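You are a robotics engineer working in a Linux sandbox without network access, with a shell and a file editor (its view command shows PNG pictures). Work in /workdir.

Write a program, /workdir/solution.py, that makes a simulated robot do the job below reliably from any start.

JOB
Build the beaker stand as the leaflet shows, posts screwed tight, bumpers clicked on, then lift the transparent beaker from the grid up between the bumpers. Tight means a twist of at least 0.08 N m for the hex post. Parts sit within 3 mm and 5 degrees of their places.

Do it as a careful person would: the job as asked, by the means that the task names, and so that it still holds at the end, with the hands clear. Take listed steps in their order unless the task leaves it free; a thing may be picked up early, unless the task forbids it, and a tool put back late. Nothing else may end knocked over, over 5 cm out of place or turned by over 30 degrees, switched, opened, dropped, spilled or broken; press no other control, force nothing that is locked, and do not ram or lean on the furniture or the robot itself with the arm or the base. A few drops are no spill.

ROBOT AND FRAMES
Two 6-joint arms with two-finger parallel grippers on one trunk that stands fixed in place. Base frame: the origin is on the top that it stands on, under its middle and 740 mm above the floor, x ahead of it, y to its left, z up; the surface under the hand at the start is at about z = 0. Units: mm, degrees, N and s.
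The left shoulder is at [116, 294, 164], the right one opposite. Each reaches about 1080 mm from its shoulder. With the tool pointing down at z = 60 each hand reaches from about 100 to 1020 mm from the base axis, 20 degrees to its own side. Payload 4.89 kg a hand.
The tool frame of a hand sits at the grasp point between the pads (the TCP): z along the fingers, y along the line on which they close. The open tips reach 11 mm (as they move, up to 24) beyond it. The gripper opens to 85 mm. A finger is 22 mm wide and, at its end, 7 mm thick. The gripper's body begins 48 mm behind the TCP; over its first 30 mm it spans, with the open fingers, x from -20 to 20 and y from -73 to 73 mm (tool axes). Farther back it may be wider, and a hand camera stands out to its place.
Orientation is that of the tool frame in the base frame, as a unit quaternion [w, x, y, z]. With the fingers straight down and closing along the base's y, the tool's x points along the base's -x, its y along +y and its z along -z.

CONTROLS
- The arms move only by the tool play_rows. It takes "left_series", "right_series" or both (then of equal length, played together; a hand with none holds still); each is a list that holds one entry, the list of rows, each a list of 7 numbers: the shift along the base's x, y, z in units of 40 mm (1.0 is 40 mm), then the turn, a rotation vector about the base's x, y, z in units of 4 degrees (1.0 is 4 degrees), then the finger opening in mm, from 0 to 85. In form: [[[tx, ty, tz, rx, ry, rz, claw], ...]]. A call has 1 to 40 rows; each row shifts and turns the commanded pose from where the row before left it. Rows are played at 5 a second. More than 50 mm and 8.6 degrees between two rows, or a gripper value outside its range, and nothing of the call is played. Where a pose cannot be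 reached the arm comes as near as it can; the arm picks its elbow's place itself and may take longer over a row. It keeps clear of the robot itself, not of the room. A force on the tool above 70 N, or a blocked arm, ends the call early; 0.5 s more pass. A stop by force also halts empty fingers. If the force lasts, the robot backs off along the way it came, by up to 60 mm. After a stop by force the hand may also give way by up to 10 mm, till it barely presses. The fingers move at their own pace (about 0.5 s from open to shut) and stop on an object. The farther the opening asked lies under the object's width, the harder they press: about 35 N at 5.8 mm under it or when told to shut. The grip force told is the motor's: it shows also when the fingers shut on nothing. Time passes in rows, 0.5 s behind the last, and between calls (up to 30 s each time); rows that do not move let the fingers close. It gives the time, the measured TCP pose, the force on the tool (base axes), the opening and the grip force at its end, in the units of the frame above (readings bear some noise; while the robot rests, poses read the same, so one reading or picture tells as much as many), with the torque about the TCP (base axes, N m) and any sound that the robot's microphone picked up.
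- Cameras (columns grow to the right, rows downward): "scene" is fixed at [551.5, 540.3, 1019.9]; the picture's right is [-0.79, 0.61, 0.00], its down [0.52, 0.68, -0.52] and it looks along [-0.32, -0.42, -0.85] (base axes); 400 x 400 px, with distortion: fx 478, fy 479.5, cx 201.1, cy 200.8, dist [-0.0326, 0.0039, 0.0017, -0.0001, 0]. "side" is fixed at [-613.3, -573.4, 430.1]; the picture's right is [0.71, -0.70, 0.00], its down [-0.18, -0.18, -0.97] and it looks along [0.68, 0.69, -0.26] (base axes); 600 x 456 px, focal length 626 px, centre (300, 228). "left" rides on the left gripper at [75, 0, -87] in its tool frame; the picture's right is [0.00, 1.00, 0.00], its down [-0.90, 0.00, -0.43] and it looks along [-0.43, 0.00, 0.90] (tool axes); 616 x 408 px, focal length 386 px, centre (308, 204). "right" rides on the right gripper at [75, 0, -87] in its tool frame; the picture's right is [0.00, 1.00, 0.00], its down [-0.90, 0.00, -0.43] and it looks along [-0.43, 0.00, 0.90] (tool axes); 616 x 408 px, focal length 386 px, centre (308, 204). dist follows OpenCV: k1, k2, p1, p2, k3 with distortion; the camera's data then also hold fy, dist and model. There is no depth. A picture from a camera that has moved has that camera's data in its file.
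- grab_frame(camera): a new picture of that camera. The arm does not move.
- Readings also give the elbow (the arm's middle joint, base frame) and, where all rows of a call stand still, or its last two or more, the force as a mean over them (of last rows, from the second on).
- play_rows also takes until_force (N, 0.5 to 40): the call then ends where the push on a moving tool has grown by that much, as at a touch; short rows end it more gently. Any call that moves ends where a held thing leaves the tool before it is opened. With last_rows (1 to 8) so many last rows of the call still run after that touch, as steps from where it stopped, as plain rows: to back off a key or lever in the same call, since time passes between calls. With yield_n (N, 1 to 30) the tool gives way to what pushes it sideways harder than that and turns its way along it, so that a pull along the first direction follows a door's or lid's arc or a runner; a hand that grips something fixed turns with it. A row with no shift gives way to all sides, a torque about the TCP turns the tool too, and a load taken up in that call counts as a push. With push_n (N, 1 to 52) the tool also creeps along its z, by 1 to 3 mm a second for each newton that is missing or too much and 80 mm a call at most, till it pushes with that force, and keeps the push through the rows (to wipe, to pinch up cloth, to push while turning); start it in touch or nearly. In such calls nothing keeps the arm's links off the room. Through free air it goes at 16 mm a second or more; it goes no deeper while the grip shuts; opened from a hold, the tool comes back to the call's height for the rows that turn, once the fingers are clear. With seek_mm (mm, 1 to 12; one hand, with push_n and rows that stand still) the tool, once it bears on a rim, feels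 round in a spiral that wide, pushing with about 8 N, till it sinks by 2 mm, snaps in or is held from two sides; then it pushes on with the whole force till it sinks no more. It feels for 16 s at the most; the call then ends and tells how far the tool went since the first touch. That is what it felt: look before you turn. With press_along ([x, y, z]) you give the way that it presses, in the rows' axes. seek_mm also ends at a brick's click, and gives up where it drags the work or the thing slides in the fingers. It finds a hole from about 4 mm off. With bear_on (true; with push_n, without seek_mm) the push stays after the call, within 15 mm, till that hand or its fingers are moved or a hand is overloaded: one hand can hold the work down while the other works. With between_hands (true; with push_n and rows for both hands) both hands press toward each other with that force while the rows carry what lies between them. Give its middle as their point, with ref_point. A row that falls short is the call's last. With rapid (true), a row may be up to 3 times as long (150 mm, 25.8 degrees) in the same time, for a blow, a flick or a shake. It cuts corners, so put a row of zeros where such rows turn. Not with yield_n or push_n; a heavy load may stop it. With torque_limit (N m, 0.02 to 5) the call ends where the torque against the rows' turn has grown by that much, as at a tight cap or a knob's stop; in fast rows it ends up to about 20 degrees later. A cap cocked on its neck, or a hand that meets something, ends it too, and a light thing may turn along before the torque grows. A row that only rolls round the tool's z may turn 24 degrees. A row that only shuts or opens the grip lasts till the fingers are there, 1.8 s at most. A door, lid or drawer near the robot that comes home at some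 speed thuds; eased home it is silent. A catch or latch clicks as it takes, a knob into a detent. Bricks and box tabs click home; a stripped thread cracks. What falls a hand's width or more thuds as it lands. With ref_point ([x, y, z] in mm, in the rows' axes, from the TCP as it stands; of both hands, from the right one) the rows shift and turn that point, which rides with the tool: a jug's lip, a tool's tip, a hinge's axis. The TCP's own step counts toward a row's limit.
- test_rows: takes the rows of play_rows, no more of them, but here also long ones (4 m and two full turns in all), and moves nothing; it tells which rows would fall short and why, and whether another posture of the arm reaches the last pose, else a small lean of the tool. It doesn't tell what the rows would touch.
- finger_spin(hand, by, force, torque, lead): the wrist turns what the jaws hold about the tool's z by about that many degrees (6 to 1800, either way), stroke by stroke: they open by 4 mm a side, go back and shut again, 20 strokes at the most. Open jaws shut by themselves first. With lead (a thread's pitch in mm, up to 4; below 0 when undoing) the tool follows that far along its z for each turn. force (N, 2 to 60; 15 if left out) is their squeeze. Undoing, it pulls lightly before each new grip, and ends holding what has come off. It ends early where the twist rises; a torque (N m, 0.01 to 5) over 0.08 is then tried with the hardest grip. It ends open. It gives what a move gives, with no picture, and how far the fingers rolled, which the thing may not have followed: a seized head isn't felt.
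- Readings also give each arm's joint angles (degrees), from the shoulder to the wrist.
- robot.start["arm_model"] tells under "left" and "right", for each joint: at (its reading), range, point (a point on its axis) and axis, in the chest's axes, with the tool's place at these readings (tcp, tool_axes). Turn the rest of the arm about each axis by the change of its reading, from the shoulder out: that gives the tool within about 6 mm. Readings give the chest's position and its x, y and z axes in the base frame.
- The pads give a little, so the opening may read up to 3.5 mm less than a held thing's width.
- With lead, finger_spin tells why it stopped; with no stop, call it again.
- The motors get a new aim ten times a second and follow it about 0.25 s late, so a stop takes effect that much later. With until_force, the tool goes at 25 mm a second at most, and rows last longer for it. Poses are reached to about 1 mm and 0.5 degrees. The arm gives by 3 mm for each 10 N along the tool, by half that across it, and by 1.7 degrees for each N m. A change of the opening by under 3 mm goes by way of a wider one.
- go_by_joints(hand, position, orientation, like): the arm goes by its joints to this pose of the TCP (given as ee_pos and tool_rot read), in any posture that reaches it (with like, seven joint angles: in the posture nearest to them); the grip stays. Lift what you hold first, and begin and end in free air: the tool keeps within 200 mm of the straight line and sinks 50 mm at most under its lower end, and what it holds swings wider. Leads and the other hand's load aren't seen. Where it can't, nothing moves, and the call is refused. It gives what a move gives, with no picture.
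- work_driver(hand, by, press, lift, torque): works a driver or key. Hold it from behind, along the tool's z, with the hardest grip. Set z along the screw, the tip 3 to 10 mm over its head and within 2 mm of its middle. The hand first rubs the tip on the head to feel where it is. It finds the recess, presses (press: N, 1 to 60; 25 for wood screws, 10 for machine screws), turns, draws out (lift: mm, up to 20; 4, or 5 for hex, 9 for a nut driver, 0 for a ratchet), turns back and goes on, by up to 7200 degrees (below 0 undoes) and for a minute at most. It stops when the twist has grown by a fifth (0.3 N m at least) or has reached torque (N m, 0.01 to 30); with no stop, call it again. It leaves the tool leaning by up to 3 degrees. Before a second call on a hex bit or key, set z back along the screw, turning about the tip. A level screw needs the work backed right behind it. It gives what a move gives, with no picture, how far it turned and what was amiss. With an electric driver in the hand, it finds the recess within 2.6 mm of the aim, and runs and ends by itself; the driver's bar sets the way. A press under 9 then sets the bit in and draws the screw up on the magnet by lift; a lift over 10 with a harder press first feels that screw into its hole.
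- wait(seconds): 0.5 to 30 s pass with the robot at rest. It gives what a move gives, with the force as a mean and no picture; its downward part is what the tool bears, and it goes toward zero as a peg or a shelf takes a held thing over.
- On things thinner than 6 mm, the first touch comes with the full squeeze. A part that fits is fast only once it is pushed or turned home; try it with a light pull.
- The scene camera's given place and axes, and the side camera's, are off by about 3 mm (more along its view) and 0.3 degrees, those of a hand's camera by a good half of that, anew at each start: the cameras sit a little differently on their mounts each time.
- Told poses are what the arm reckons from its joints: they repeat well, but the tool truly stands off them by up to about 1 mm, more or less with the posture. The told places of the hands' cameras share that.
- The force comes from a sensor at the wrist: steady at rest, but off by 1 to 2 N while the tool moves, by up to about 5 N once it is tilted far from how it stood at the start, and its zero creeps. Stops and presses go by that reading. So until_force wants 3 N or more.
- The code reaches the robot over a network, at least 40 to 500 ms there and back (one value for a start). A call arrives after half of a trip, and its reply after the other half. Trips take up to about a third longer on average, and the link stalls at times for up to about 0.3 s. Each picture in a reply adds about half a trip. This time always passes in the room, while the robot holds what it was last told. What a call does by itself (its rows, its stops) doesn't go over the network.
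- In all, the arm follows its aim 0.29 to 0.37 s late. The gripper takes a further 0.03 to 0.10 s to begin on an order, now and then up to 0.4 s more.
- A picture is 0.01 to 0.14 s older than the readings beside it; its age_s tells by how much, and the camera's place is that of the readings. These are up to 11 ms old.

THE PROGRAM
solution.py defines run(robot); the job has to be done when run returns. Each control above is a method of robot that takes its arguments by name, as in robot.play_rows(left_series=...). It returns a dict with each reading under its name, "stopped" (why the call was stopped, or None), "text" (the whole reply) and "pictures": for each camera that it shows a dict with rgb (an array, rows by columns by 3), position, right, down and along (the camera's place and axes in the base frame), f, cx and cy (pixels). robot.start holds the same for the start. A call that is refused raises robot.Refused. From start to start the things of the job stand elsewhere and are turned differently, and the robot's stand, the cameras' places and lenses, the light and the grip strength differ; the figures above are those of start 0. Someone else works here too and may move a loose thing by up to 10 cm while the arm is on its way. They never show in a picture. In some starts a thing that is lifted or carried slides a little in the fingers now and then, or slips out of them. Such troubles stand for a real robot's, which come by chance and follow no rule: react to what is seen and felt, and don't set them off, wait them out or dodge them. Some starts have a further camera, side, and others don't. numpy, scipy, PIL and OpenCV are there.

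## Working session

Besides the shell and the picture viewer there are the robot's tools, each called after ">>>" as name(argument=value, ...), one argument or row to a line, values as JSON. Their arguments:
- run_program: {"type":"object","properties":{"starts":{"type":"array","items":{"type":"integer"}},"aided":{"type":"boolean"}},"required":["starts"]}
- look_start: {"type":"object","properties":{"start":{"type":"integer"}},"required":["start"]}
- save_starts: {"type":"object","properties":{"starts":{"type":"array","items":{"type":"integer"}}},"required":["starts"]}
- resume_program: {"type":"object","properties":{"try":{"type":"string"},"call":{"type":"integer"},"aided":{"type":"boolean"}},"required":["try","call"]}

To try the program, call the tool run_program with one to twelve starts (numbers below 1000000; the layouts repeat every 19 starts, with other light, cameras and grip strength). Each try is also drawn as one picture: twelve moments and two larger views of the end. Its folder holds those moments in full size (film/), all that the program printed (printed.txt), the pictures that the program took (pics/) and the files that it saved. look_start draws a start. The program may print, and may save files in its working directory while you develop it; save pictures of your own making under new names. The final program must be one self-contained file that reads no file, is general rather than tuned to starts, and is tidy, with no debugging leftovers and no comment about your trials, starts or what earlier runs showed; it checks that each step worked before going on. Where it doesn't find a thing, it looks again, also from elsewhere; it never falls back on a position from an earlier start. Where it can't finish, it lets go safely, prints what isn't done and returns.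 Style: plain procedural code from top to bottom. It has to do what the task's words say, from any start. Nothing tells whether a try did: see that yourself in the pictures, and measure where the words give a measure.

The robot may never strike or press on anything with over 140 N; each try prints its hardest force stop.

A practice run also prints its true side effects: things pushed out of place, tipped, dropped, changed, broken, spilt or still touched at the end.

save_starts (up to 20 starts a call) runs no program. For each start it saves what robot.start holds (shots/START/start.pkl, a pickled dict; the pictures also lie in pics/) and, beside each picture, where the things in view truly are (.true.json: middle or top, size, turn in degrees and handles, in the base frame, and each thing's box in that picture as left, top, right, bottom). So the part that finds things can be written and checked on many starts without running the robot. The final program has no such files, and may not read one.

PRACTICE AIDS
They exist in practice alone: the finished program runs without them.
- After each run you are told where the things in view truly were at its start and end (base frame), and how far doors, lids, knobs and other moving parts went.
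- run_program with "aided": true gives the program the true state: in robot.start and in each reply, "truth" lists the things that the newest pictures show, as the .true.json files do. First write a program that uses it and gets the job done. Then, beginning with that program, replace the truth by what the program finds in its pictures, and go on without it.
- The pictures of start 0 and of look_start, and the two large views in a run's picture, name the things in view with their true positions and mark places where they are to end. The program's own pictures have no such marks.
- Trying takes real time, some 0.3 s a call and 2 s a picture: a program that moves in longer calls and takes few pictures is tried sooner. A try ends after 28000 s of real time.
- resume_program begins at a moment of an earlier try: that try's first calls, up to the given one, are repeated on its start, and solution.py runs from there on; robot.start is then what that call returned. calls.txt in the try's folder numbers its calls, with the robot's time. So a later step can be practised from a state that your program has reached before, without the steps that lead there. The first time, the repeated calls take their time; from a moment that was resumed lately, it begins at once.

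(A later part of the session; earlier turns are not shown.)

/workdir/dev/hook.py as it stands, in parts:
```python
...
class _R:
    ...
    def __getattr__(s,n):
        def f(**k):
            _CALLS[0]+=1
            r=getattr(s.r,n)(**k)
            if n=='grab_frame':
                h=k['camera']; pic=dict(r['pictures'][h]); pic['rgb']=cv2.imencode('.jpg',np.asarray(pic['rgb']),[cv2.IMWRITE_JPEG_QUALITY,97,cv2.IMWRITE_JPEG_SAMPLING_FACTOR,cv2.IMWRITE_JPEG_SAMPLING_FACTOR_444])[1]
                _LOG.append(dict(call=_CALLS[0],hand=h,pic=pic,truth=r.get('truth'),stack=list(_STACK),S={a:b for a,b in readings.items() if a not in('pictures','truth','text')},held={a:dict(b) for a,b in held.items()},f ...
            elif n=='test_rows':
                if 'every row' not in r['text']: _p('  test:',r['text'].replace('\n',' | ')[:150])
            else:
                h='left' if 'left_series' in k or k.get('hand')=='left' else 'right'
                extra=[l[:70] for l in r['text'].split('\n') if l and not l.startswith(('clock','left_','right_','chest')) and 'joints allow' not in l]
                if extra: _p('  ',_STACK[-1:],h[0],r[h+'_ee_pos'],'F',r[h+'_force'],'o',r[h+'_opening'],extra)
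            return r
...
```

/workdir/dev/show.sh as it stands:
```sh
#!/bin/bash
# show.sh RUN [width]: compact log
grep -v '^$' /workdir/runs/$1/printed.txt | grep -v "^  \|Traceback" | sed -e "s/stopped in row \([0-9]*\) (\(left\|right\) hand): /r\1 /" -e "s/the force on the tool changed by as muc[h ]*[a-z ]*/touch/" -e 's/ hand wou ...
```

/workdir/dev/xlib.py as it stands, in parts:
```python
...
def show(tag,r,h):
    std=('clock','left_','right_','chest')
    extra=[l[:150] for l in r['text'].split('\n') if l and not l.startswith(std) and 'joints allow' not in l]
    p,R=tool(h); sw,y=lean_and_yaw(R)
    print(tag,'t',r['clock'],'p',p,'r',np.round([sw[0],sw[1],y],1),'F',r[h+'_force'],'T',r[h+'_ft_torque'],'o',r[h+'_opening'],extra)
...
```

>>> run_program(
  starts=[9,0,1,18],
  aided=true,
)

```text
start 9: the program ran to its end; ended at 1484 s after 829 calls; force stops 10, the hardest at 81 N; side effects: none; picture: runs/019_start9/film.png
truly, at the start (base frame, mm): brass spacer middle [454.0, 185.0, 35.0], turned 140.0 degrees; brass spacer middle [58.0, -67.0, 35.0], turned -78.0 degrees; brass spacer middle [404.0, -26.0, 35.0], turned 103.0 degrees; brass spacer middle [411.0, 96.0, 35.0], turned 172.0 degrees; plain deck middle [199.0, 212.0, 24.0], turned -17.0 degrees; pinned deck middle [343.0, -453.0, 20.0], turned 89.0 degrees; small transparent beaker middle [253.0, -273.0, 72.0], turned 35.0 degrees; hex post middle [186.0, 45.0, 44.0], turned -90.0 degrees; hex post middle [235.0, 75.0, 44.0], turned 107.0 degrees; hex post middle [296.0, 45.0, 44.0], turned -90.0 degrees; hex post middle [366.0, 89.0, 44.0], turned 48.0 degrees; guide bumper middle [160.0, -43.0, 11.0], turned -99.0 degrees; guide bumper middle [135.0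, -110.0, 11.0], turned 171.0 degrees; guide bumper middle [154.0, -185.0, 11.0], turned -102.0 degrees; guide bumper middle [99.0, -220.0, 11.0], turned -90.0 degrees; leaflet middle [550.0, -91.0, 133.0], turned -94.0 degrees
truly, at the end (base frame, mm): brass spacer middle [454.0, 185.0, 35.0], turned 140.0 degrees; brass spacer middle [58.0, -67.0, 35.0], turned -78.0 degrees; brass spacer middle [404.0, -26.0, 35.0], turned 103.0 degrees; brass spacer middle [411.0, 96.0, 35.0], turned 172.0 degrees; plain deck middle [199.0, 212.0, 24.0], turned -17.0 degrees; pinned deck middle [343.0, -453.0, 20.0], turned 89.0 degrees; small transparent beaker middle [253.0, -273.0, 72.0], turned 35.0 degrees; hex post middle [483.0, -368.0, 38.0], turned -30.0 degrees; hex post middle [628.0, 204.0, 10.0], turned 168.0 degrees; hex post middle [319.0, -151.0, 54.0], turned -106.0 degrees; hex post middle [391.0, -209.0, 10.0], turned -99.0 degrees; guide bumper middle [160.0, -43.0, 11.0], turned -99.0 degrees; guide bumper middle [135.0, -110.0, 11.0], turned 171.0 degrees; guide bumper middle [154.0, -185.0, 11.0], turned -102.0 degrees; guide bumper middle [99.0, -220.0, 11.0], turned -90.0 degrees; tape measure middle [588.0, -520.0, 33.0], turned -65.0 degrees
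 hex post [ 483.8 -367.9   78.1] t0 y30 s0.00 slid [ 0. -0.  0.] truth-c [ 2.2 -0.1  5.9] yaw -30.0 tilt 6
[825]    ['hover_over'] r [485.1, -368.0, 79.2] F [0.0, -0.8, -0.4] o 18.9 ['head pan, tilt: [-8.2, 61.6]', 'stops so far: 10, the hardest at 81 N']
[826]    ['lower'] r [484.7, -368.2, 34.0] F [-0.2, -0.3, 0.6] o 18.9 ['head pan, tilt: [-8.2, 61.6]', 'stops so far: 10, the hardest at 81 N', 'stopped in row 27 (right hand): the force on the tool changed by as mu']
[827]    ['put_aside'] r [484.7, -368.2, 33.9] F [-0.5, -0.5, -0.2] o 31.3 ['head pan, tilt: [-8.2, 61.6]', 'stops so far: 10, the hardest at 81 N']
[828]    ['put_aside'] r [484.7, -367.8, 113.7] F [-0.5, 0.1, 0.1] o 31.3 ['head pan, tilt: [-8.2, 61.6]', 'stops so far: 10, the hardest at 81 N']
Stopped: too many tries with the hex post
[828]   recover
[829]    ['recover'] r [484.7, -367.9, 183.4] F [-0.4, -0.4, 0.0] o 31.3 ['head pan, tilt: [-8.2, 61.6]', 'stops so far: 10, the hardest at 81 N']
Not done: 4 x hex post, 1 x plain deck, 4 x spacer, 1 x pinned deck, 4 x bumper, 1 x beaker
cpu 176 pictures 145 calls 829

start 0: the program ran to its end; ended at 2010 s after 1998 calls; force stops 0; side effects: none; picture: runs/019_start0/film.png
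truly, at the start (base frame, mm): brass spacer middle [337.0, 233.0, 41.0], turned -5.0 degrees; brass spacer middle [157.0, 58.0, 35.0], turned -178.0 degrees; brass spacer middle [381.0, 83.0, 35.0], turned -76.0 degrees; brass spacer middle [62.0, 190.0, 35.0], turned -82.0 degrees; plain deck middle [261.0, 432.0, 22.0], turned -170.0 degrees; pinned deck middle [274.0, -330.0, 22.0], turned -129.0 degrees; small transparent beaker middle [253.0, -123.0, 72.0], turned 35.0 degrees; hex post middle [186.0, 195.0, 44.0], turned -90.0 degrees; hex post middle [241.0, 195.0, 44.0], turned -90.0 degrees; hex post middle [279.0, 187.0, 44.0], turned 70.0 degrees; hex post middle [351.0, 195.0, 44.0], turned -90.0 degrees; guide bumper middle [108.0, 135.0, 11.0], turned -40.0 degrees; guide bumper middle [161.0, 104.0, 11.0], turned -154.0 degrees; guide bumper middle [119.0, 25.0, 11.0], turned -117.0 degrees; guide bumper middle [119.0, -77.0, 11.0], turned 86.0 degrees; parts bin middle [548.0, 510.0, 63.0], turned -86.0 degrees
truly, at the end (base frame, mm): brass spacer middle [217.0, 0.0, 110.0], turned 55.0 degrees; brass spacer middle [319.0, -1.0, 110.0], turned -134.0 degrees; brass spacer middle [319.0, 101.0, 110.0], turned -121.0 degrees; brass spacer middle [62.0, 190.0, 35.0], turned -82.0 degrees; plain deck middle [269.0, 49.0, 82.0], turned 90.0 degrees; pinned deck middle [274.0, -330.0, 22.0], turned -129.0 degrees; small transparent beaker middle [253.0, -123.0, 72.0], turned 35.0 degrees; hex post middle [217.0, 101.0, 51.0], turned -90.0 degrees; hex post middle [319.0, 101.0, 51.0], turned -150.0 degrees; hex post middle [319.0, -1.0, 51.0], turned 30.0 degrees; hex post middle [217.0, -1.0, 51.0], turned -91.0 degrees; guide bumper middle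 [108.0, 135.0, 11.0], turned -40.0 degrees; guide bumper middle [161.0, 104.0, 11.0], turned -154.0 degrees; guide bumper middle [119.0, 25.0, 11.0], turned -117.0 degrees; guide bumper middle [119.0, -77.0, 11.0], turned 86.0 degrees; parts bin middle [548.0, 510.0, 63.0], turned -86.0 degrees
egrees; no clear posture reaches the last p
[1994]   test: right hand would fall short: row 5, 6 (row 5: the arm would meet the other arm; short by 58.0 mm and 11.0 degrees; no clear posture reaches the last p
[1995]   test: right hand would fall short: row 5, 6 (row 5: the arm would meet the other arm; short by 79.0 mm and 19.0 degrees; no clear posture reaches the last p
[1996]   test: right hand would fall short: row 5, 6 (row 5: the arm would meet the other arm; short by 72.0 mm and 15.0 degrees; no clear posture reaches the last p
[1997]   test: right hand would fall short: row 5, 6 (row 5: the arm would meet the other arm; short by 105.0 mm and 2.0 degrees; no clear posture reaches the last p
[1998]   test: right hand would fall short: row 4, 5 (row 4: the arm would meet the other arm; short by 20.0 mm and 4.0 degrees; no clear posture reaches the last po
Trying again: the right hand finds no place to look from
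[1998]   recover
Stopped: too many tries with the spacer
[1998]   recover
Not done: 1 x spacer, 1 x pinned deck, 4 x bumper, 1 x beaker
cpu 194 pictures 125 calls 1998

start 1: the program ran to its end; ended at 1533 s after 831 calls; force stops 0; side effects: none; picture: runs/019_start1/film.png
truly, at the start (base frame, mm): brass spacer middle [517.0, 90.0, 35.0], turned 50.0 degrees; brass spacer middle [148.0, -14.0, 35.0], turned -139.0 degrees; brass spacer middle [468.0, -22.0, 35.0], turned -93.0 degrees; brass spacer middle [475.0, 290.0, 35.0], turned -51.0 degrees; plain deck middle [266.0, 229.0, 20.0], turned 121.0 degrees; pinned deck middle [374.0, -462.0, 24.0], turned -148.0 degrees; small transparent beaker middle [353.0, -273.0, 72.0], turned 35.0 degrees; hex post middle [285.0, 45.0, 44.0], turned -90.0 degrees; hex post middle [340.0, 45.0, 44.0], turned -90.0 degrees; hex post middle [342.0, -16.0, 22.0], turned 3.0 degrees; hex post middle [450.0, 45.0, 44.0], turned -90.0 degrees; guide bumper middle [203.0, -77.0, 11.0], turned -98.0 degrees; guide bumper middle [261.0, -19.0, 11.0], turned -90.0 degrees; guide bumper middle [257.0, -193.0, 11.0], turned 165.0 degrees; guide bumper middle [206.0, -123.0, 11.0], turned -66.0 degrees; leaflet middle [665.0, -129.0, 133.0], turned -86.0 degrees
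truly, at the end (base frame, mm): brass spacer middle [517.0, 90.0, 35.0], turned 50.0 degrees; brass spacer middle [148.0, -14.0, 35.0], turned -139.0 degrees; brass spacer middle [468.0, -22.0, 35.0], turned -93.0 degrees; plain deck middle [266.0, 229.0, 20.0], turned 121.0 degrees; pinned deck middle [374.0, -462.0, 24.0], turned -148.0 degrees; small transparent beaker middle [353.0, -273.0, 72.0], turned 35.0 degrees; hex post middle [399.0, -180.0, 22.0], turned 108.0 degrees; hex post middle [419.0, -151.0, 51.0], turned -149.0 degrees; hex post middle [212.0, -15.0, 10.0], turned 38.0 degrees; hex post middle [419.0, -49.0, 51.0], turned -89.0 degrees; guide bumper middle [203.0, -77.0, 11.0], turned -98.0 degrees; guide bumper middle [207.0, -47.0, 11.0], turned -101.0 degrees; guide bumper middle [257.0, -193.0, 11.0], turned 165.0 degrees; guide bumper middle [206.0, -123.0, 11.0], turned -66.0 degrees; tape measure middle [688.0, -520.0, 33.0], turned -65.0 degrees; parts bin middle [648.0, 360.0, 63.0], turned -86.0 degrees
rm r
[811]   test: left hand would fall short: row 1, 2 (row 1: joint 3 at its end (1 is at the shoulder); short by 13.0 mm and 0.0 degrees; another posture of the arm r
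[812]   test: left hand would fall short: row 1, 2 (row 1: joint 3 at its end (1 is at the shoulder); short by 39.0 mm and 0.0 degrees; another posture of the arm r
[813]   test: left hand would fall short: row 1, 2 (row 1: joint 3 at its end (1 is at the shoulder); short by 39.0 mm and 0.0 degrees; another posture of the arm r
[814]   test: left hand would fall short: row 1, 2 (row 1: joint 3 at its end (1 is at the shoulder); short by 39.0 mm and 0.0 degrees; another posture of the arm r
[815]   test: left hand would fall short: row 1, 2 (row 1: joint 3 at its end (1 is at the shoulder); short by 39.0 mm and 0.0 degrees; another posture of the arm r
[829] stock cpu334 
Trying again: a closer look shows no hex post there
[829]   recover
Stopped: too many tries with the hex post
[830]   recover
Not done: 2 x hex post, 1 x plain deck, 4 x spacer, 1 x pinned deck, 4 x bumper, 1 x beaker
cpu 334 pictures 169 calls 831

start 18: the program ran to its end; ended at 1055 s after 689 calls; force stops 0; side effects: none; picture: runs/019_start18/film.png
truly, at the start (base frame, mm): brass spacer middle [190.0, 107.0, 35.0], turned 94.0 degrees; brass spacer middle [154.0, 104.0, 35.0], turned 0.0 degrees; brass spacer middle [82.0, -88.0, 35.0], turned -85.0 degrees; brass spacer middle [160.0, -33.0, 35.0], turned 55.0 degrees; plain deck middle [410.0, 284.0, 25.0], turned -104.0 degrees; pinned deck middle [399.0, -404.0, 25.0], turned -70.0 degrees; small transparent beaker middle [359.0, -226.0, 72.0], turned 37.0 degrees; hex post middle [286.0, 95.0, 44.0], turned -90.0 degrees; hex post middle [341.0, 95.0, 44.0], turned -90.0 degrees; hex post middle [396.0, 95.0, 44.0], turned -90.0 degrees; hex post middle [529.0, 29.0, 10.0], turned 79.0 degrees; guide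 bumper middle [186.0, -143.0, 11.0], turned 1.0 degrees; guide bumper middle [273.0, 2.0, 11.0], turned -93.0 degrees; guide bumper middle [257.0, -122.0, 11.0], turned -81.0 degrees; guide bumper middle [217.0, -207.0, 11.0], turned 34.0 degrees; leaflet middle [641.0, 72.0, 133.0], turned -92.0 degrees
truly, at the end (base frame, mm): brass spacer middle [190.0, 107.0, 35.0], turned 94.0 degrees; brass spacer middle [154.0, 104.0, 35.0], turned 0.0 degrees; brass spacer middle [82.0, -88.0, 35.0], turned -85.0 degrees; brass spacer middle [160.0, -33.0, 35.0], turned 55.0 degrees; plain deck middle [410.0, 284.0, 25.0], turned -104.0 degrees; pinned deck middle [399.0, -404.0, 25.0], turned -70.0 degrees; small transparent beaker middle [359.0, -226.0, 72.0], turned 37.0 degrees; hex post middle [317.0, -101.0, 51.0], turned -90.0 degrees; hex post middle [419.0, -101.0, 51.0], turned -150.0 degrees; hex post middle [419.0, 1.0, 51.0], turned -150.0 degrees; hex post middle [529.0, 29.0, 10.0], turned 79.0 degrees; guide bumper middle [186.0, -143.0, 11.0], turned 1.0 degrees; guide bumper middle [273.0, 2.0, 11.0], turned -93.0 degrees; guide bumper middle [257.0, -122.0, 11.0], turned -81.0 degrees; guide bumper middle [217.0, -207.0, 11.0], turned 34.0 degrees; parts bin middle [648.0, 410.0, 63.0], turned -86.0 degrees
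her posture of the 
[685]   test: right hand would fall short: row 1, 2, 3, 4, 5 (row 1: the arm would meet the robot's body; short by 76.0 mm and 14.0 degrees; another posture of the 
[686]   test: right hand would fall short: row 1, 2, 3, 4, 5, 6 (row 1: the arm would meet the robot's body; short by 44.0 mm and 11.0 degrees; another posture of t
[687]   test: right hand would fall short: row 1, 2, 3, 4, 5 (row 1: the arm would meet the robot's body; short by 78.0 mm and 13.0 degrees; another posture of the 
[688]   test: right hand would fall short: row 1, 2, 3, 4, 5, 6 (row 1: the arm would meet the robot's body; short by 39.0 mm and 11.0 degrees; another posture of t
[689]   test: right hand would fall short: row 1, 2, 3, 4, 5 (row 1: the arm would meet the robot's body; short by 76.0 mm and 11.0 degrees; another posture of the 
Trying again: the right hand finds no place to look from
[689]   recover
Stopped: too many tries with the hex post
[689]   recover
Not done: 1 x hex post, 1 x plain deck, 4 x spacer, 1 x pinned deck, 4 x bumper, 1 x beaker
cpu 262 pictures 112 calls 689
```

```bash
cd /workdir
sed -i "s/'joints allow' not in l\]/'joints allow' not in l and not l.startswith(('head pan','stops so far'))]/" dev/hook.py
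dev/show.sh 019_start9 400 | sed -e "s/'head pan, tilt: [^']*',\? \?//; s/'stops so far[^']*',\? \?//" | grep -v " \[\]$" | cut -c1-220 | head -70
```

```text
[58] stand [('left', array([268.1, -99.3,  12. ]), np.float64(-0.03)), ('right', array([267.9, -99.8,  13.2]), np.float64(0.08))]
[58] SURVEY ()
[117] stock cpu10 pinned deck [ 342.3 -452.4   14.5] t9 y-1 s0.46; plain deck [200.3 212.5  17.3] t10 y-106 s0.44
[117] stock cpu34 beaker [ 268.2 -261.3   90.6] t0 y35 s0.30; pinned deck [ 342.3 -452.4   14.5] t9 y-1 s0.46; plain deck [200.3 212.5  17.3] t10 y-106 s0.44; bumper [ 134.9 -109.    10.2] t0 y0 s0.56; bumper [160.6 -42.
[117] FETCH t132 hex post [295.8  45.6  43. ] t0 y30 s0.36
[129] stock cpu40 spacer [403.8 -25.5  33.4] t0 y0 s0.48; spacer [411.4  96.6  33.5] t0 y0 s0.43; hex post [235.1  75.3  43. ] t0 y46 s0.39; hex post [366.1  90.2  43.1] t0 y49 s0.37; hex post [295.7  45.7  43. ] t0 y29 
[133]   resighted grasp hex post [295.7  45.5  43. ] t0 y29 s0.33 moved [ 0.  -0.2  0. ]
[135]   hold left [295.7  45.9  43.9] lean [-0.   0.2] yaw -61 hex post [-0.3 -0.  38.9] ax [0.001, -0.0, -1.0] w19.2
[136]   seat [ 50.8 -50.8]
[140]   inhand hex post [ 318.7 -150.4   97.1] t0 y30 s0.00 slid [-0.  0.  0.] truth-c [ 0.3 -0.6  0.9] yaw -90.0 tilt 0
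[142]    ['lower'] l [319.1, -150.5, 61.3] F [0.1, 0.9, -0.6] o 19.2 ['r20 touch']
[143]   inhand hex post [ 319.2 -150.7   61.4] t0 y30 s0.00 slid [-0.  0. -1.] truth-c [-0.2 -0.3  0.6] yaw -90.0 tilt 0
[144]   seated left [ 318.3 -150.3   53.8] lean [-0.1 -0.1] yaw -60 off [-0.4 -0.4  4. ] False nudge [0. 0. 0.]
Trying again: the left hand stopped short: it is held back
[146]   recover
[147] FETCH t212 hex post [185.4  45.6  42.7] t0 y29 s0.34
[159] stock cpu46 bumper [160.3 -42.7   9. ] t0 y0 s0.60; hex post [235.2  75.4  43.1] t0 y46 s0.40; hex post [185.6  45.8  43.1] t0 y29 s0.37
[163]   resighted grasp hex post [185.8  45.7  43.1] t0 y28 s0.29 moved [ 0.3 -0.1  0. ]
[165]   hold left [185.6  45.6  44.5] lean [-0.  -0.3] yaw -1 hex post [ 0.1  0.  39.4] ax [-0.006, 0.0, -1.0] w19.2
[166]   seat [ 50.8 -50.8]
[169]    ['hover_over'] l [319.3, -150.5, 129.8] F [-0.2, -0.9, 1.1] o 19.2 ['r15 the force on the tool passed its limit ']
Trying again: the left hand stopped short: r15 the force on the tool passed its limit at 70 N (the readings are from after the stop); the commanded pose is now the measured one
[169]   recover
[170]   put_aside
[174]   inhand hex post [380.2 231.9  77.3] t0 y30 s0.00 slid [0. 0. 1.] truth-c [-0.2  0.1  1.7] yaw -89.0 tilt 1
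[176]    ['lower'] l [380.2, 231.6, 38.8] F [0.9, 0.6, 0.6] o 19.2 ['r24 touch']
[178] FETCH t269 hex post [235.2  75.4  43.1] t0 y46 s0.40
[190] stock cpu52 hex post [235.3  75.1  43.4] t0 y47 s0.37
[194]   resighted grasp hex post [235.2  75.3  43.4] t0 y47 s0.39 moved [-0.1  0.1  0. ]
[196]   hold left [235.7  75.4  44.6] lean [-0.2  0.2] yaw -43 hex post [ 0.2 -0.  39.2] ax [0.0, -0.0, -1.0] w18.9
[197]   seat [ 50.8 -50.8]
Trying again: the left hand stopped short: it is held back
[200]   recover
[201]   put_aside
[205]   inhand hex post [539.5 191.7  77.7] t0 y-30 s0.00 slid [ 0. -0. -0.] truth-c [-18.5 -31.7  -1.7] yaw -1.0 tilt 71
[207]    ['lower'] l [541.0, 191.1, 25.7] F [1.3, 0.5, 0.8] o 18.9 ['r35 touch']
[209] FETCH t329 hex post [366.1  90.2  43.1] t0 y49 s0.37
[221] stock cpu60 spacer [411.3  96.6  33.4] t0 y0 s0.44; spacer [404.  -25.3  33.3] t0 y0 s0.43; hex post [366.1  90.3  43.2] t0 y47 s0.36
[225]   resighted grasp hex post [366.2  90.3  43.2] t0 y49 s0.32 moved [ 0.1 -0.   0. ]
[227]   hold left [366.9  90.   44.7] lean [0.2 0. ] yaw 17 hex post [ 0.7  0.  39.5] ax [-0.001, 0.0, -1.0] w19.2
[228]   seat [ 50.8 -50.8]
Trying again: the left hand stopped short: it is held back
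[231]   recover
[232]   put_aside
[236]   inhand hex post [372.2 160.3  75.4] t0 y-30 s0.00 slid [0. 0. 3.] truth-c [ 0.8 -0.3  4.6] yaw -30.0 tilt 3
[238]    ['lower'] l [372.3, 159.6, 38.6] F [0.8, 0.4, 0.1] o 19.2 ['r26 touch']
[240] FETCH t386 hex post [372. 160.  38.] t0 y-30 s0.50
[252] stock cpu65 spacer [454.3 185.2  33.8] t0 y0 s0.47; spacer [411.1  96.3  33.7] t0 y0 s0.45; hex post [379.9 232.   37.2] t0 y30 s0.44; hex post [371.2 162.   37.2] t0 y30 s0.37; hex post [260.2 156.2  15.4] t67 y10
[256]   resighted grasp hex post [371.5 161.9  37.2] t0 y29 s0.33 moved [ 0.3 -0.1  0. ]
[258]   hold left [371.4 161.4  38.7] lean [-0.1 -0.4] yaw -60 hex post [ 0.7  0.  39.5] ax [-0.004, 0.0, -1.0] w18.9
[259]   seat [ 50.8 -50.8]
Trying again: the left hand stopped short: it is held back
[262]   recover
[263]   put_aside
[267]   inhand hex post [348.8 168.1  81.3] t0 y30 s0.00 slid [-0.  0. -3.] truth-c [ 0.2 -1.1 -1.3] yaw -30.0 tilt 3
[269]    ['lower'] l [347.8, 167.0, 38.6] F [1.0, 0.6, 0.6] o 18.9 ['r20 touch']
[271] FETCH t442 hex post [348. 168.  38.] t0 y30 s0.50
[283] stock cpu72 spacer [454.3 185.4  33.9] t0 y0 s0.47; spacer [411.2  96.4  33.5] t0 y0 s0.47; hex post [379.9 232.1  37.3] t0 y31 s0.42; hex post [347.4 168.5  36.9] t0 y30 s0.36
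[287]   resighted grasp hex post [347.6 168.2  36.9] t0 y29 s0.30 moved [ 0.2 -0.3  0. ]
[289]   hold left [347.2 168.7  37.6] lean [0.2 0. ] yaw -60 hex post [-0.6  0.  38.7] ax [0.003, 0.0, -1.0] w18.9
[290]   seat [ 50.8 -50.8]
Trying again: the left hand stopped short: it is held back
[293]   recover
[294]   put_aside
[298]   inhand hex post [348.4 167.7  90.3] t0 y30 s0.00 slid [  0.   0. -13.] truth-c [ 0.6 -1.7 -3.3] yaw -29.0 tilt 6
[300]    ['lower'] l [347.6, 168.0, 30.0] F [0.1, 0.8, 0.4] o 18.9 ['r18 touch']
[302] FETCH t499 hex post [379.9 232.1  37.3] t0 y31 s0.42
[314] stock cpu78 spacer [454.3 185.4  34. ] t0 y0 s0.53; hex post [346.8 169.9  37.1] t0 y30 s0.40; hex post [379.9 232.1  37. ] t0 y31 s0.39; hex post [299.2 215.3   2.6] t99 y14 s0.23; hex post [276.8 214.1  15.2] t95
[318]   resighted grasp hex post [380.2 232.2  37. ] t0 y30 s0.30 moved [0.3 0.1 0. ]
[320]   hold left [380.4 231.8  38.3] lean [0.2 0.1] yaw -59 hex post [ 0.3 -0.  39.3] ax [0.004, -0.0, -1.0] w18.9
```

```bash
cd /workdir; grep -a "^\[14[1-7]\]\|^\[19[7-9]\]\|^\[20[01]\]" runs/019_start9/printed.txt | cut -c1-260; sed -n 140,148p runs/019_start9/calls.txt
```

```text
[141]    ['hover_over'] l [318.6, -150.2, 98.2] F [0.7, 0.7, -0.2] o 19.2 ['head pan, tilt: [-8.2, 61.6]']
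[142]    ['lower'] l [319.1, -150.5, 61.3] F [0.1, 0.9, -0.6] o 19.2 ['head pan, tilt: [-8.2, 61.6]', 'stopped in row 20 (left hand): the force on the tool changed by as muc']
[143]   inhand hex post [ 319.2 -150.7   61.4] t0 y30 s0.00 slid [-0.  0. -1.] truth-c [-0.2 -0.3  0.6] yaw -90.0 tilt 0
[144]    ['seat'] l [318.3, -150.3, 53.8] F [-4.7, 3.9, 10.1] o 19.2 ['head pan, tilt: [-8.2, 61.6]']
[144]   seated left [ 318.3 -150.3   53.8] lean [-0.1 -0.1] yaw -60 off [-0.4 -0.4  4. ] False nudge [0. 0. 0.]
[145]    [] l [318.2, -150.2, 53.8] F [0.6, 0.6, 0.1] o 32.1 ['head pan, tilt: [-8.2, 61.6]']
[146]    ['screw_tight'] l [319.7, -150.1, 64.3] F [0.5, 0.6, 0.1] o 32.1 ['head pan, tilt: [-8.2, 61.6]']
[146]   recover
[147]    ['recover'] l [319.4, -149.5, 134.8] F [0.4, 0.2, -1.0] o 32.1 ['head pan, tilt: [-8.2, 61.6]']
[147] FETCH t212 hex post [185.4  45.6  42.7] t0 y29 s0.34
[197]    ['fetch'] l [235.6, 75.6, 69.1] F [0.4, 0.5, -0.5] o 18.9 ['head pan, tilt: [-8.2, 61.6]', 'stops so far: 1, the hardest at 70 N']
[197]   seat [ 50.8 -50.8]
[200]    ['hover_over'] l [319.7, -152.5, 127.8] F [-7.6, 11.1, 66.6] o 18.9 ['head pan, tilt: [-8.2, 61.6]', 'stops so far: 1, the hardest at 70 N']
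[200]   recover
[201]    ['recover'] l [318.8, -150.5, 169.2] F [0.9, 0.3, -1.2] o 18.9 ['head pan, tilt: [-8.2, 61.6]', 'stops so far: 1, the hardest at 70 N']
[201]   put_aside
140 197.7 s grab_frame
141 199.1 s play_rows
142 203.7 s play_rows
143 203.9 s grab_frame
144 205.6 s play_rows
145 207.7 s play_rows
146 209.7 s play_rows
147 212.3 s play_rows
148 215.7 s test_rows
```

```bash
cd /workdir; cat > dev/show.sh <<'E'
#!/bin/bash
# show.sh RUN [width]: compact log
grep -av '^$' /workdir/runs/$1/printed.txt | grep -av "^  \|Traceback" | sed -e "s/'head pan, tilt: [^']*',\? \?//; s/'stops so far[^']*',\? \?//" | grep -av " \[\]$" | sed -e "s/stopped in row \([0-9]*\) (\(left\|right\) hand): /r\1 /" -e "s/the force on the tool changed by as mu[c]*[h ]*[a-z ]*/touch/" -e 's/ hand would fall short//' | awk '/ test: /{n++; if(n<=2)print; next} {if(n>2)print "   ("n" tests)"; n=0; print}' | cut -c1-${2:-200}
E
dev/show.sh 019_start0 210 | awk '/FETCH.*spacer/{f=1} f' | head -50
```

```text
[353] FETCH t940 spacer [157.1  58.   33.8] t0 y0 s0.37
[365] stock cpu91 bumper [107.9 135.4   9.8] t0 y0 s0.60; bumper [118.7  24.7   9.9] t0 y0 s0.59; bumper [160.4 103.9  10.1] t0 y0 s0.55; spacer [157.4  57.4  33.7] t0 y0 s0.42
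[369]   resighted grasp spacer [157.4  57.6  33.7] t0 y-3 s0.41 moved [0.  0.1 0. ]
[371]   hold left [157.4  57.4  38.4] lean [0.2 0.1] yaw 0 spacer [-0.  -0.  39.2] ax [0.002, 0.0, -1.0] w17.9
[372]   seat [ 50.8 -50.8]
[376]   inhand spacer [319.   -0.6 157.8] t0 y45 s0.00 slid [ 0. -0.  0.] truth-c [-0.  -0.4  1.2] yaw -134.0 tilt 0
[378]    ['lower'] l [319.3, -1.0, 114.4] F [-0.3, -0.8, 1.3] o 17.9 ['r31 touch']
[378]   seated left [319.3  -1.  114.4] lean [-0.   0.1] yaw 45 off [ 0.6 -0.  -0.3] False nudge [0.  0.2 0. ]
[380] FETCH t996 spacer [381.5  83.   33.1] t0 y0 s0.42
[392] stock cpu97 spacer [381.3  83.3  33.3] t0 y0 s0.45
[396]   resighted grasp spacer [381.2  83.3  33.3] t0 y-1 s0.44 moved [-0.   0.1  0. ]
[398]   hold left [381.4  82.8  38. ] lean [-0.1 -0.2] yaw 0 spacer [ 0.3  0.  39.2] ax [-0.004, -0.0, -1.0] w17.6
[399]   seat [50.8 50.8]
[403]   inhand spacer [319.4 100.8 158.9] t0 y-45 s0.00 slid [-0.  0. -1.] truth-c [-0.4  0.2  0.1] yaw -121.0 tilt 0
[405]    ['lower'] l [319.5, 100.9, 113.9] F [-1.3, -0.7, 0.5] o 17.6 ['r30 touch']
[405]   seated left [319.5 100.9 113.9] lean [-0.1  0. ] yaw -45 off [0.2 0.4 0.2] False nudge [0.  0.2 0. ]
[407] FETCH t1051 spacer [336.9 233.5  39.5] t0 y0 s0.40
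[419] stock cpu102 beaker [250.8 172.2 137.1] t0 y138 s0.16; spacer [336.9 233.2  40.1] t0 y0 s0.44
[423]   resighted grasp spacer [336.8 233.5  40.1] t0 y-5 s0.45 moved [-0.1  0.3  0. ]
[425]   hold left [337.8 233.8  44.7] lean [ 0. -0.] yaw -105 spacer [-0.7 -0.  39.1] ax [0.0, 0.0, -1.0] w17.6
[426]   seat [-50.8 -50.8]
[430]   inhand spacer [216.8  -0.9 157.9] t0 y60 s0.00 slid [-0. -0.  0.] truth-c [-0.8 -0.1  0.1] yaw 55.0 tilt 0
[432]    ['lower'] l [216.9, 0.0, 114.7] F [-0.1, -1.1, 0.8] o 17.6 ['r31 touch']
[432]   seated left [216.9   0.  114.7] lean [ 0.  -0.3] yaw -45 off [0.5 0.1 0.1] False nudge [0.  0.2 0. ]
[434] FETCH t1111 spacer [ 61.4 190.6  33.6] t0 y0 s0.43
[446] stock cpu107 bumper [107.3 134.8   9.9] t0 y0 s0.60; spacer [ 61.7 190.1  33.7] t0 y0 s0.47
[447]   test: left: row 4, 5 (row 4: the arm would meet the robot's body; short by 10.0 mm and 0.0 degrees; no clear posture reaches the last 
[448]   test: left: row 4, 5 (row 4: the arm would meet the robot's body; short by 10.0 mm and 0.0 degrees; no clear posture reaches the last 
   (88 tests)
Trying again: there is no room to take hold of the spacer
[536]   recover
[536] FETCH t1154 spacer [ 61.7 190.1  33.7] t0 y0 s0.47
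[539]   test: left: row 3, 4 (row 3: the arm would meet the robot's body; short by 173.0 mm and 33.0 degrees; another posture of the arm reach
[540]   test: left: row 3, 4 (row 3: the arm would meet the robot's body; short by 161.0 mm and 35.0 degrees; another posture of the arm reach
   (4 tests)
[552] stock cpu112 bumper [107.7 134.9   9.7] t0 y0 s0.60; spacer [ 61.9 190.1  34.1] t0 y0 s0.47
[553]   test: left: row 7, 8 (row 7: the arm would meet the robot's body; short by 10.0 mm and 0.0 degrees; no clear posture reaches the last 
[554]   test: left: row 7, 8 (row 7: the arm would meet the robot's body; short by 10.0 mm and 0.0 degrees; no clear posture reaches the last 
   (88 tests)
Trying again: there is no room to take hold of the spacer
[642]   recover
[642] FETCH t1215 spacer [ 61.9 190.1  34.1] t0 y0 s0.47
[643]   test: right: row 5, 6 (row 5: the arm would meet the other arm; short by 83.0 mm and 3.0 degrees; no clear posture reaches the last po
[644]   test: right: row 5, 6 (row 5: the arm would meet the other arm; short by 81.0 mm and 4.0 degrees; no clear posture reaches the last po
   (12 tests)
Trying again: the right hand finds no place to look from
[654]   recover
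[654] FETCH t1215 spacer [ 61.9 190.1  34.1] t0 y0 s0.47
[657]   test: left: row 3, 4 (row 3: the arm would meet the robot's body; short by 176.0 mm and 34.0 degrees; another posture of the arm reach
[658]   test: left: row 3, 4, 5 (row 3: the arm would meet the robot's body; short by 28.0 mm and 6.0 degrees; another posture of the arm reac
```

```bash
cd /workdir; dev/show.sh 019_start1 200 | head -120
```

```text
[58] stand [('left', array([ 367.7, -100.2,   12. ]), np.float64(0.04)), ('right', array([367.6, -98.8,  12.5]), np.float64(0.15))]
[58] SURVEY ()
[120] stock cpu11 pinned deck [ 374.3 -460.8   17.4] t9 y123 s0.43; plain deck [266.6 229.1  13.7] t7 y-148 s0.43
[120] stock cpu37 beaker [ 368.2 -261.8   91.6] t0 y34 s0.33; pinned deck [ 374.3 -460.8   17.4] t9 y123 s0.43; plain deck [266.6 229.1  13.7] t7 y-148 s0.43; bumper [203.2 -77.1  10.8] t0 y0 s0.55; b
[120] FETCH t127 hex post [340.2  44.9  42.4] t0 y30 s0.32
[132] stock cpu45 bumper [260.9 -19.8   9.4] t0 y0 s0.61; hex post [342.1 -15.8  21.3] t71 y-92 s0.46; hex post [450.5  44.9  42.9] t0 y30 s0.45; hex post [285.4  44.7  43.4] t0 y30 s0.37; hex post [3
[136]   resighted grasp hex post [340.3  44.5  43.1] t0 y29 s0.37 moved [-0.  -0.2  0. ]
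[138]   hold left [340.1  44.7  58.6] lean [ 0.1 -0. ] yaw -0 hex post [-0.2 -0.  53.5] ax [0.0, 0.0, -1.0] w19.3
[139]   seat [ 50.8 -50.8]
[143]   inhand hex post [ 418.6 -150.4   97.3] t0 y-30 s0.00 slid [-0.  0. -1.] truth-c [ 0.4 -0.6 -0.3] yaw -149.0 tilt 0
[145]    ['lower'] l [418.3, -150.9, 76.4] F [-0.6, -0.2, -1.0] o 19.3 ['r19 touch']
[146]   inhand hex post [ 418.4 -151.1   61.9] t0 y-30 s0.00 slid [ 0. -0. -0.] truth-c [0.6 0.1 0.1] yaw -149.0 tilt 0
[147]   seated left [ 418.7 -150.5   68.9] lean [ 0.1 -0.1] yaw -60 off [0.4 0.4 4.4] False nudge [0. 0. 0.]
Trying again: the left hand stopped short: it is held back
[149]   recover
[150] FETCH t206 hex post [285.4  44.7  43.4] t0 y30 s0.37
[162] stock cpu54 bumper [260.9 -19.8   9.4] t0 y0 s0.62; hex post [342.  -15.6  20.9] t71 y-92 s0.42; hex post [285.3  44.7  42.7] t0 y29 s0.37; hex post [271.  161.5   6.5] t83 y112 s0.23; hex post 
[166]   resighted grasp hex post [285.2  44.3  42.7] t0 y30 s0.38 moved [-0.  -0.3  0. ]
[168]   hold left [285.7  44.2  43.4] lean [0.1 0.1] yaw -61 hex post [ 0.4 -0.  38.7] ax [0.002, -0.0, -1.0] w19.3
[169]   seat [ 50.8 -50.8]
Trying again: the left hand stopped short: it is held back
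[172]   recover
[173]   put_aside
[177]   inhand hex post [203.9  48.1  85. ] t0 y30 s0.00 slid [-0.  0. -7.] truth-c [ 0.1 -0.1  4. ] yaw -90.0 tilt 3
[179]    ['lower'] l [204.2, 47.2, 28.0] F [-1.1, -0.3, 0.4] o 18.7 ['r27 touch']
[181] FETCH t263 hex post [450.5  44.9  42.9] t0 y30 s0.45
[193] stock cpu62 spacer [516.6  90.2  33.2] t0 y0 s0.49; spacer [467.5 -22.2  33.4] t0 y0 s0.44; hex post [450.4  44.7  42.9] t0 y31 s0.38; hex post [339.8 -12.7  16.2] t82 y-90 s0.30
[197]   resighted grasp hex post [450.3  44.6  42.9] t0 y30 s0.41 moved [-0.1 -0.1  0. ]
[199]   hold left [450.9  44.7  44.7] lean [-0.   0.2] yaw -59 hex post [ 0.2 -0.  39.8] ax [0.001, -0.0, -1.0] w19.3
[200]   seat [ 50.8 -50.8]
Trying again: the left hand stopped short: it is held back
[203]   recover
[204]   put_aside
[208]   inhand hex post [491.5 168.3  78.5] t0 y60 s0.00 slid [-0.  0. -0.] truth-c [ 3.5 -2.3 12.5] yaw -59.0 tilt 12
[210]    ['lower'] l [492.5, 167.3, 28.7] F [-0.2, -0.3, 0.4] o 19.3 ['r34 touch']
[212] FETCH t322 hex post [204.  48.  38.] t0 y30 s0.50
[224] stock cpu70 bumper [260.9 -19.7   9.6] t0 y0 s0.60; bumper [203.5 -78.1   8.9] t0 y0 s0.55; spacer [147.4 -14.3  33.3] t0 y0 s0.50; hex post [203.   49.   37.1] t0 y31 s0.39
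[228]   resighted grasp hex post [202.7  49.   37.1] t0 y31 s0.33 moved [-0.3  0.  -0. ]
[230]   hold left [204.1  49.   38.1] lean [0.2 0. ] yaw -59 hex post [ 0.6 -0.  39. ] ax [0.003, 0.0, -1.0] w19.3
[231]   seat [ 50.8 -50.8]
[235]   inhand hex post [ 419.9 -152.1   99.9] t1 y30 s0.00 slid [ 0.  0. -0.] truth-c [ 20.1 -34.9  -9.9] yaw -141.0 tilt 85
[237]    ['lower'] l [419.8, -152.8, 100.8] F [1.2, -2.0, 1.6] o 18.7 ['r2 touch']
[238]   inhand hex post [ 419.5 -152.2   85.8] t0 y30 s0.00 slid [-0.1 -0.  14. ] truth-c [ -0.5   1.2 -31.8] yaw -150.0 tilt 0
[240]    ['seat'] l [422.0, -163.9, 99.5] F [2.6, 4.1, 8.0] o 18.7 ['the left tool went since the first touch: [2.1, -11.2, -1.2]']
[245]   inhand hex post [ 418.8 -151.9   62. ] t0 y30 s0.00 slid [-0.1  0.  36. ] truth-c [ 0.2  0.9 -8. ] yaw 169.0 tilt 0
[247]    ['lower'] l [418.3, -150.9, 116.8] F [-0.7, -0.9, 0.8] o 18.7 ['r14 touch']
[248]   inhand hex post [ 417.8 -150.3   55.8] t0 y30 s0.00 slid [-0.  0. 10.] truth-c [ 1.2 -0.7 -1.8] yaw 169.0 tilt 0
[248]   seated left [ 418.3 -150.9  116.8] lean [0.1 0.2] yaw -60 off [-0.7  0.7  5.8] False nudge [0. 0. 0.]
[251]    ['screw_tight'] l [419.0, -150.6, 65.7] F [-0.7, -0.4, -0.6] o 32.0 ['fingers rolled: 983.0', 'strokes: 8', 'stopped: the twist at the wrist rose to the torque asked for']
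[252] FETCH t462 hex post [492. 168.  38.] t0 y60 s0.50
[264] stock cpu77 spacer [474.1 289.2  33.9] t0 y0 s0.48; spacer [516.6  89.6  33.5] t0 y0 s0.44; hex post [488.8 169.   36.7] t0 y1 s0.42; spacer [571.6 268.7  29. ] t88 y1 s0.27; hex post [370.7 185
[268]   resighted grasp hex post [488.8 169.   36.7] t0 y1 s0.36 moved [0.  0.1 0. ]
[270]   hold left [488.8 168.9  38.2] lean [0.3 0.1] yaw -29 hex post [-0.1 -0.  39.5] ax [0.003, 0.0, -1.0] w19.3
[271]   seat [50.8 50.8]
[274]    ['hover_over'] l [443.3, 27.1, 149.4] F [-0.7, 0.1, 0.0] o 0.0 ['r10 the held thing left the tool; the comma']
Trying again: the hex post slipped out of the fingers
[274]   recover
[275] FETCH t502 hex post [339.8 -12.7  16.2] t82 y-90 s0.30
[287] stock cpu85 bumper [260.6 -19.9   9.5] t0 y0 s0.62; hex post [342.  -15.7  21.2] t71 y-91 s0.46; spacer [467.4 -22.2  33.5] t0 y0 s0.44
[291]   resighted grasp hex post [342.1 -15.7  21.2] t71 y-91 s0.43 moved [0.  0.1 0. ]
[293]   hold left [347.2  13.8  30.5] lean [-19.4   2.8] yaw -99 hex post [12.9 -0.  18.7] ax [-1.0, -0.0, 0.004] w22.0
[294]   hand_over
[296]    ['hand_over'] l [348.6, 13.5, 248.9] F [-0.3, -1.5, -0.8] o 0.0 ['heard: thud', 'r8 the held thing left the tool; the comman']
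Trying again: the hex post slipped out of the fingers
[296]   recover
[297] FETCH t542 hex post [ 684.8 -484.4   27.9] t74 y70 s0.29
[311] stock cpu92 
Trying again: a closer look shows no hex post there
[311]   recover
[312] SURVEY ()
[374] stock cpu107 plain deck [266.4 229.   14. ] t7 y-148 s0.44; pinned deck [ 374.7 -460.6   17.6] t9 y-57 s0.43; beaker [ 368.2 -261.8   91.6] t0 y34 s0.33; bumper [260.6 -19.9   9.5] t0 y0 s0.62; 
[374] stock cpu139 beaker [ 367.5 -261.9   90.7] t0 y35 s0.32; plain deck [266.4 229.   14. ] t7 y-148 s0.44; pinned deck [ 374.7 -460.6   17.6] t9 y-57 s0.43; bumper [ 256.9 -191.9   10.4] t0 y0 s0.5
[374] FETCH t625 hex post [ 398.2 -178.8   22.4] t90 y110 s0.32
[388] stock cpu142 beaker [ 367.7 -258.7   87.3] t0 y35 s0.21; hex post [ 394.3 -180.7   10.7] t92 y114 s0.21
Trying again: a closer look shows no hex post there
[388]   recover
[389] FETCH t683 hex post [223.  -11.5   8.7] t91 y-98 s0.38
[403] stock cpu151 bumper [203.3 -77.9   8.9] t0 y0 s0.63; bumper [ 205.5 -123.2    9. ] t0 y0 s0.61; bumper [215.3 -42.5   9.3] t0 y0 s0.55; spacer [147.2 -14.2  33.7] t0 y0 s0.48; hex post [225.6 -1
[407]   resighted grasp hex post [225.1 -10.5  12.8] t100 y-129 s0.26 moved [-0.5  0.4  0. ]
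Trying again: the fingers did not shut on the hex post
[410]   recover
[411] FETCH t730 hex post [519.7 148.3   8.5] t89 y86 s0.42
[423] stock cpu158 hex post [519.8 147.8   8.6] t90 y87 s0.47; spacer [516.6  89.6  33.2] t0 y0 s0.47
[427]   resighted grasp hex post [519.7 147.9   8.6] t90 y87 s0.40 moved [-0.1  0.1  0. ]
[429]   hold left [495.7 154.2  31.1] lean [-12.1   0.9] yaw -4 hex post [13.5  0.  23. ] ax [-1.0, 0.0, -0.0] w20.0
[430]   hand_over
[436]   resighted check_hold hex post [428.2 -30.9 251.6] t44 y-72 s0.23 moved [-0.1  1.9  0.9]
[436]   resighted check_hold hex post [428.2 -30.8 251.6] t44 y-71 s0.24 moved [-0.1  0.3  0.1]
[436]   resighted check_hold hex post [427.8 -34.8 254.1] t46 y-70 s0.19 moved [-0.5 -0.9  0.4]
[436]   resighted check_hold hex post [428.  -33.4 251.3] t41 y-73 s0.18 moved [-0.3 -0.8  1.2]
[436]   resighted check_hold hex post [427.7 -37.1 255.6] t48 y-69 s0.19 moved [-0.6 -2.4  0.5]
[436]   resighted check_hold hex post [428.7 -35.2 256.8] t56 y-64 s0.17 moved [0.4 0.4 0.2]
[436]   inhand hex post [428.2 -30.8 251.6] t44 y-71 s0.00 slid [ 0.7 -0.2 -1.2] truth-c [-0.2 -2.2  0.4] yaw -57.0 tilt 45
[438]   resighted hand_over hex post [428.2 -29.4 251.2] t44 y-71 s0.27 moved [-0.   1.4 -0.4]
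[440]   hold right [428.6 -40.9 263.5] lean [43.8  0.4] yaw 74 hex post [ 0.4  0.  54.8] ax [-0.001, -0.0, -1.0] w20.9
[444]   seat [50.8 50.8]
[447]    ['hover_over'] r [418.9, -48.2, 114.3] F [0.0, 1.4, 0.7] o 0.0 ['heard: thud', 'r14 the held thing left the tool; the comm']
Trying again: the hex post slipped out of the fingers
[447]   recover
[448] FETCH t798 hex post [  42.5 -482.5   13.5] t121 y-13 s0.29
[449]   test: right: row 3, 4, 5 (row 3: the arm would meet the robot's body; short by 124.0 mm and 0.0 degrees; no clear posture reaches the 
[450]   test: right: row 3, 4, 5 (row 3: the arm would meet the robot's body; short by 118.0 mm and 3.0 degrees; no clear posture reaches the 
   (7 tests)
Trying again: the right hand finds no place to look from
[455]   recover
[456] FETCH t806 hex post [  42.5 -482.5   13.5] t121 y-13 s0.29
[457]   test: right: row 3, 4, 5 (row 3: the arm would meet the robot's body; short by 115.0 mm and 0.0 degrees; no clear posture reaches the 
[458]   test: right: row 3, 4, 5 (row 3: the arm would meet the robot's body; short by 109.0 mm and 3.0 degrees; no clear posture reaches the 
   (7 tests)
Trying again: the right hand finds no place to look from
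[463]   recover
[464] FETCH t814 hex post [225.6 -11.   12.8] t100 y-130 s0.29
[478] stock cpu176 beaker [117.5 -53.9  95.6] t0 y-79 s0.16; bumper [203.4 -77.8   8.9] t0 y0 s0.62; bumper [ 205.6 -123.1    9. ] t0 y0 s0.61; spacer [147.7 -14.2  34.3] t0 y0 s0.49; bumper [215.4 -4
Trying again: there is no room to take hold of the hex post
[480]   recover
[480] FETCH t849 hex post [215.4 -15.4   8.1] t90 y27 s0.45
[492] stock cpu185 beaker [117.5 -53.9  95.6] t0 y-79 s0.16; bumper [ 205.2 -121.6   10.6] t0 y0 s0.61; bumper [202.9 -76.4  10.4] t0 y0 s0.59; spacer [147.  -13.2  35.5] t0 y0 s0.48; bumper [214.9 -4
Trying again: there is no room to take hold of the hex post
[494]   recover
[494] FETCH t882 hex post [214.7 -14.2   9.7] t90 y-129 s0.46
```

```bash
cd /workdir; dev/show.sh 019_start18 230 | sed -n 33,75p
```

```text
[208]    ['screw_tight'] l [317.1, -101.1, 65.9] F [0.4, -0.5, -0.4] o 29.2 ['fingers rolled: 1040.0', 'strokes: 7']
[209]    ['screw_tight'] l [317.0, -101.0, 65.8] F [0.4, -0.4, -0.5] o 29.2 ['fingers rolled: 28.0', 'strokes: 2', 'stopped: the twist at the wrist rose to the torque asked for']
[210] FETCH t558 hex post [ 675.1 -501.    26.1] t63 y161 s0.27
[224] stock cpu55 
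Trying again: a closer look shows no hex post there
[224]   recover
[225] SURVEY ()
[287] stock cpu66 pinned deck [ 398.4 -403.8   20.2] t0 y-160 s0.41; plain deck [408.4 284.3  18.8] t11 y-14 s0.47; beaker [ 373.9 -214.3   91.4] t0 y37 s0.32; bumper [ 256.8 -121.8   10.5] t0 y0 s0.56; bumper [272.4   2.    9.4] 
[287] stock cpu96 beaker [ 373.9 -214.1   90.8] t0 y37 s0.32; pinned deck [ 398.4 -403.8   20.2] t0 y-160 s0.41; plain deck [408.4 284.3  18.8] t11 y-14 s0.47; bumper [ 185.5 -142.    10.7] t0 y0 s0.56; bumper [ 256.7 -121.6   10.
[287] FETCH t639 hex post [ 87.7 495.9  36.1] t57 y-58 s0.28
[288]   test: left: row 3, 4, 5 (row 3: the arm would meet the robot's body; short by 41.0 mm and 6.0 degrees; no clear posture reaches the la
[289]   test: left: row 6, 7, 8 (row 6: the arm would meet the robot's body; short by 94.0 mm and 31.0 degrees; no clear posture reaches the l
   (9 tests)
Trying again: the left hand finds no place to look from
[296]   recover
[297] FETCH t673 hex post [ 676.3 -489.    20.9] t55 y-165 s0.32
[311] stock cpu101 hex post [ 673.3 -484.4   26.2] t117 y58 s0.24
[315]   resighted grasp hex post [ 672.3 -483.2   26.2] t117 y56 s0.18 moved [-1.   1.1  0. ]
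[316]    ['grasp'] r [655.1, -463.0, 83.0] F [-0.7, 1.8, -0.3] o 35.2 ['r16 touch']
Trying again: the right hand stopped short: r16 touch; the commanded pose now lies on the row's line, as far along as the tool got
[316]   recover
[317] SURVEY ()
[319]   test: right: row 5, 6, 7, 8 (row 5: the arm would meet the robot's body; short by 77.0 mm and 5.0 degrees; another posture of the arm 
[320]   test: right: row 5, 6, 7, 8, 9, 10 (row 5: the arm would meet the robot's body; short by 143.0 mm and 0.0 degrees; another posture of 
   (9 tests)
[381] stock cpu115 pinned deck [ 398.3 -403.8   19.7] t0 y-160 s0.42; plain deck [408.4 284.1  18.6] t11 y-14 s0.46; beaker [ 373.9 -214.1   90.8] t0 y37 s0.32; bumper [ 185.5 -142.    10.7] t0 y0 s0.56; bumper [ 256.7 -121.6   10
[381] stock cpu141 beaker [ 374.2 -214.9   90.9] t0 y36 s0.29; pinned deck [ 398.3 -403.8   19.7] t0 y-160 s0.42; plain deck [408.4 284.1  18.6] t11 y-14 s0.46; bumper [ 185.4 -142.4   10.4] t0 y0 s0.57; bumper [ 256.6 -121.8   10
[381] FETCH t758 hex post [ 704.7 -446.8    5.6] t121 y115 s0.32
[395] stock cpu143 hex post [ 670.6 -477.6   31.2] t53 y168 s0.21
Trying again: a closer look shows no hex post there
[395]   recover
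[396] FETCH t808 hex post [ 18.  420.6  15.6] t140 y-82 s0.32
[399]   test: left: row 2, 3, 4 (row 2: the arm would meet the robot's body; short by 112.0 mm and 0.0 degrees; no clear posture reaches the l
[400]   test: left: row 2, 3, 4 (row 2: the arm would meet the robot's body; short by 108.0 mm and 2.0 degrees; no clear posture reaches the l
   (3 tests)
Trying again: the left hand finds no place to look from
[401]   recover
[401] SURVEY ()
[463] stock cpu159 pinned deck [ 398.3 -403.8   19.9] t1 y-160 s0.43; plain deck [408.7 284.1  18.9] t11 y166 s0.50; beaker [ 374.2 -214.9   90.9] t0 y36 s0.29; bumper [ 185.4 -142.4   10.4] t0 y0 s0.57; bumper [ 256.6 -121.8   10
[463] stock cpu188 beaker [ 373.8 -214.6   91.4] t0 y37 s0.32; pinned deck [ 398.3 -403.8   19.9] t1 y-160 s0.43; plain deck [408.7 284.1  18.9] t11 y166 s0.50; bumper [ 256.7 -121.8   10.2] t0 y0 s0.57; bumper [ 216.6 -206.3   10
[463] FETCH t870 hex post [  21.9 -528.    16.2] t56 y58 s0.29
[466]   test: right: row 6, 7, 8, 9, 10 (row 6: the arm would meet the robot's body; short by 25.0 mm and 15.0 degrees; no clear posture reach
[467]   test: right: row 6, 7, 8, 9 (row 6: the arm would meet the robot's body; short by 63.0 mm and 37.0 degrees; no clear posture reaches t
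```

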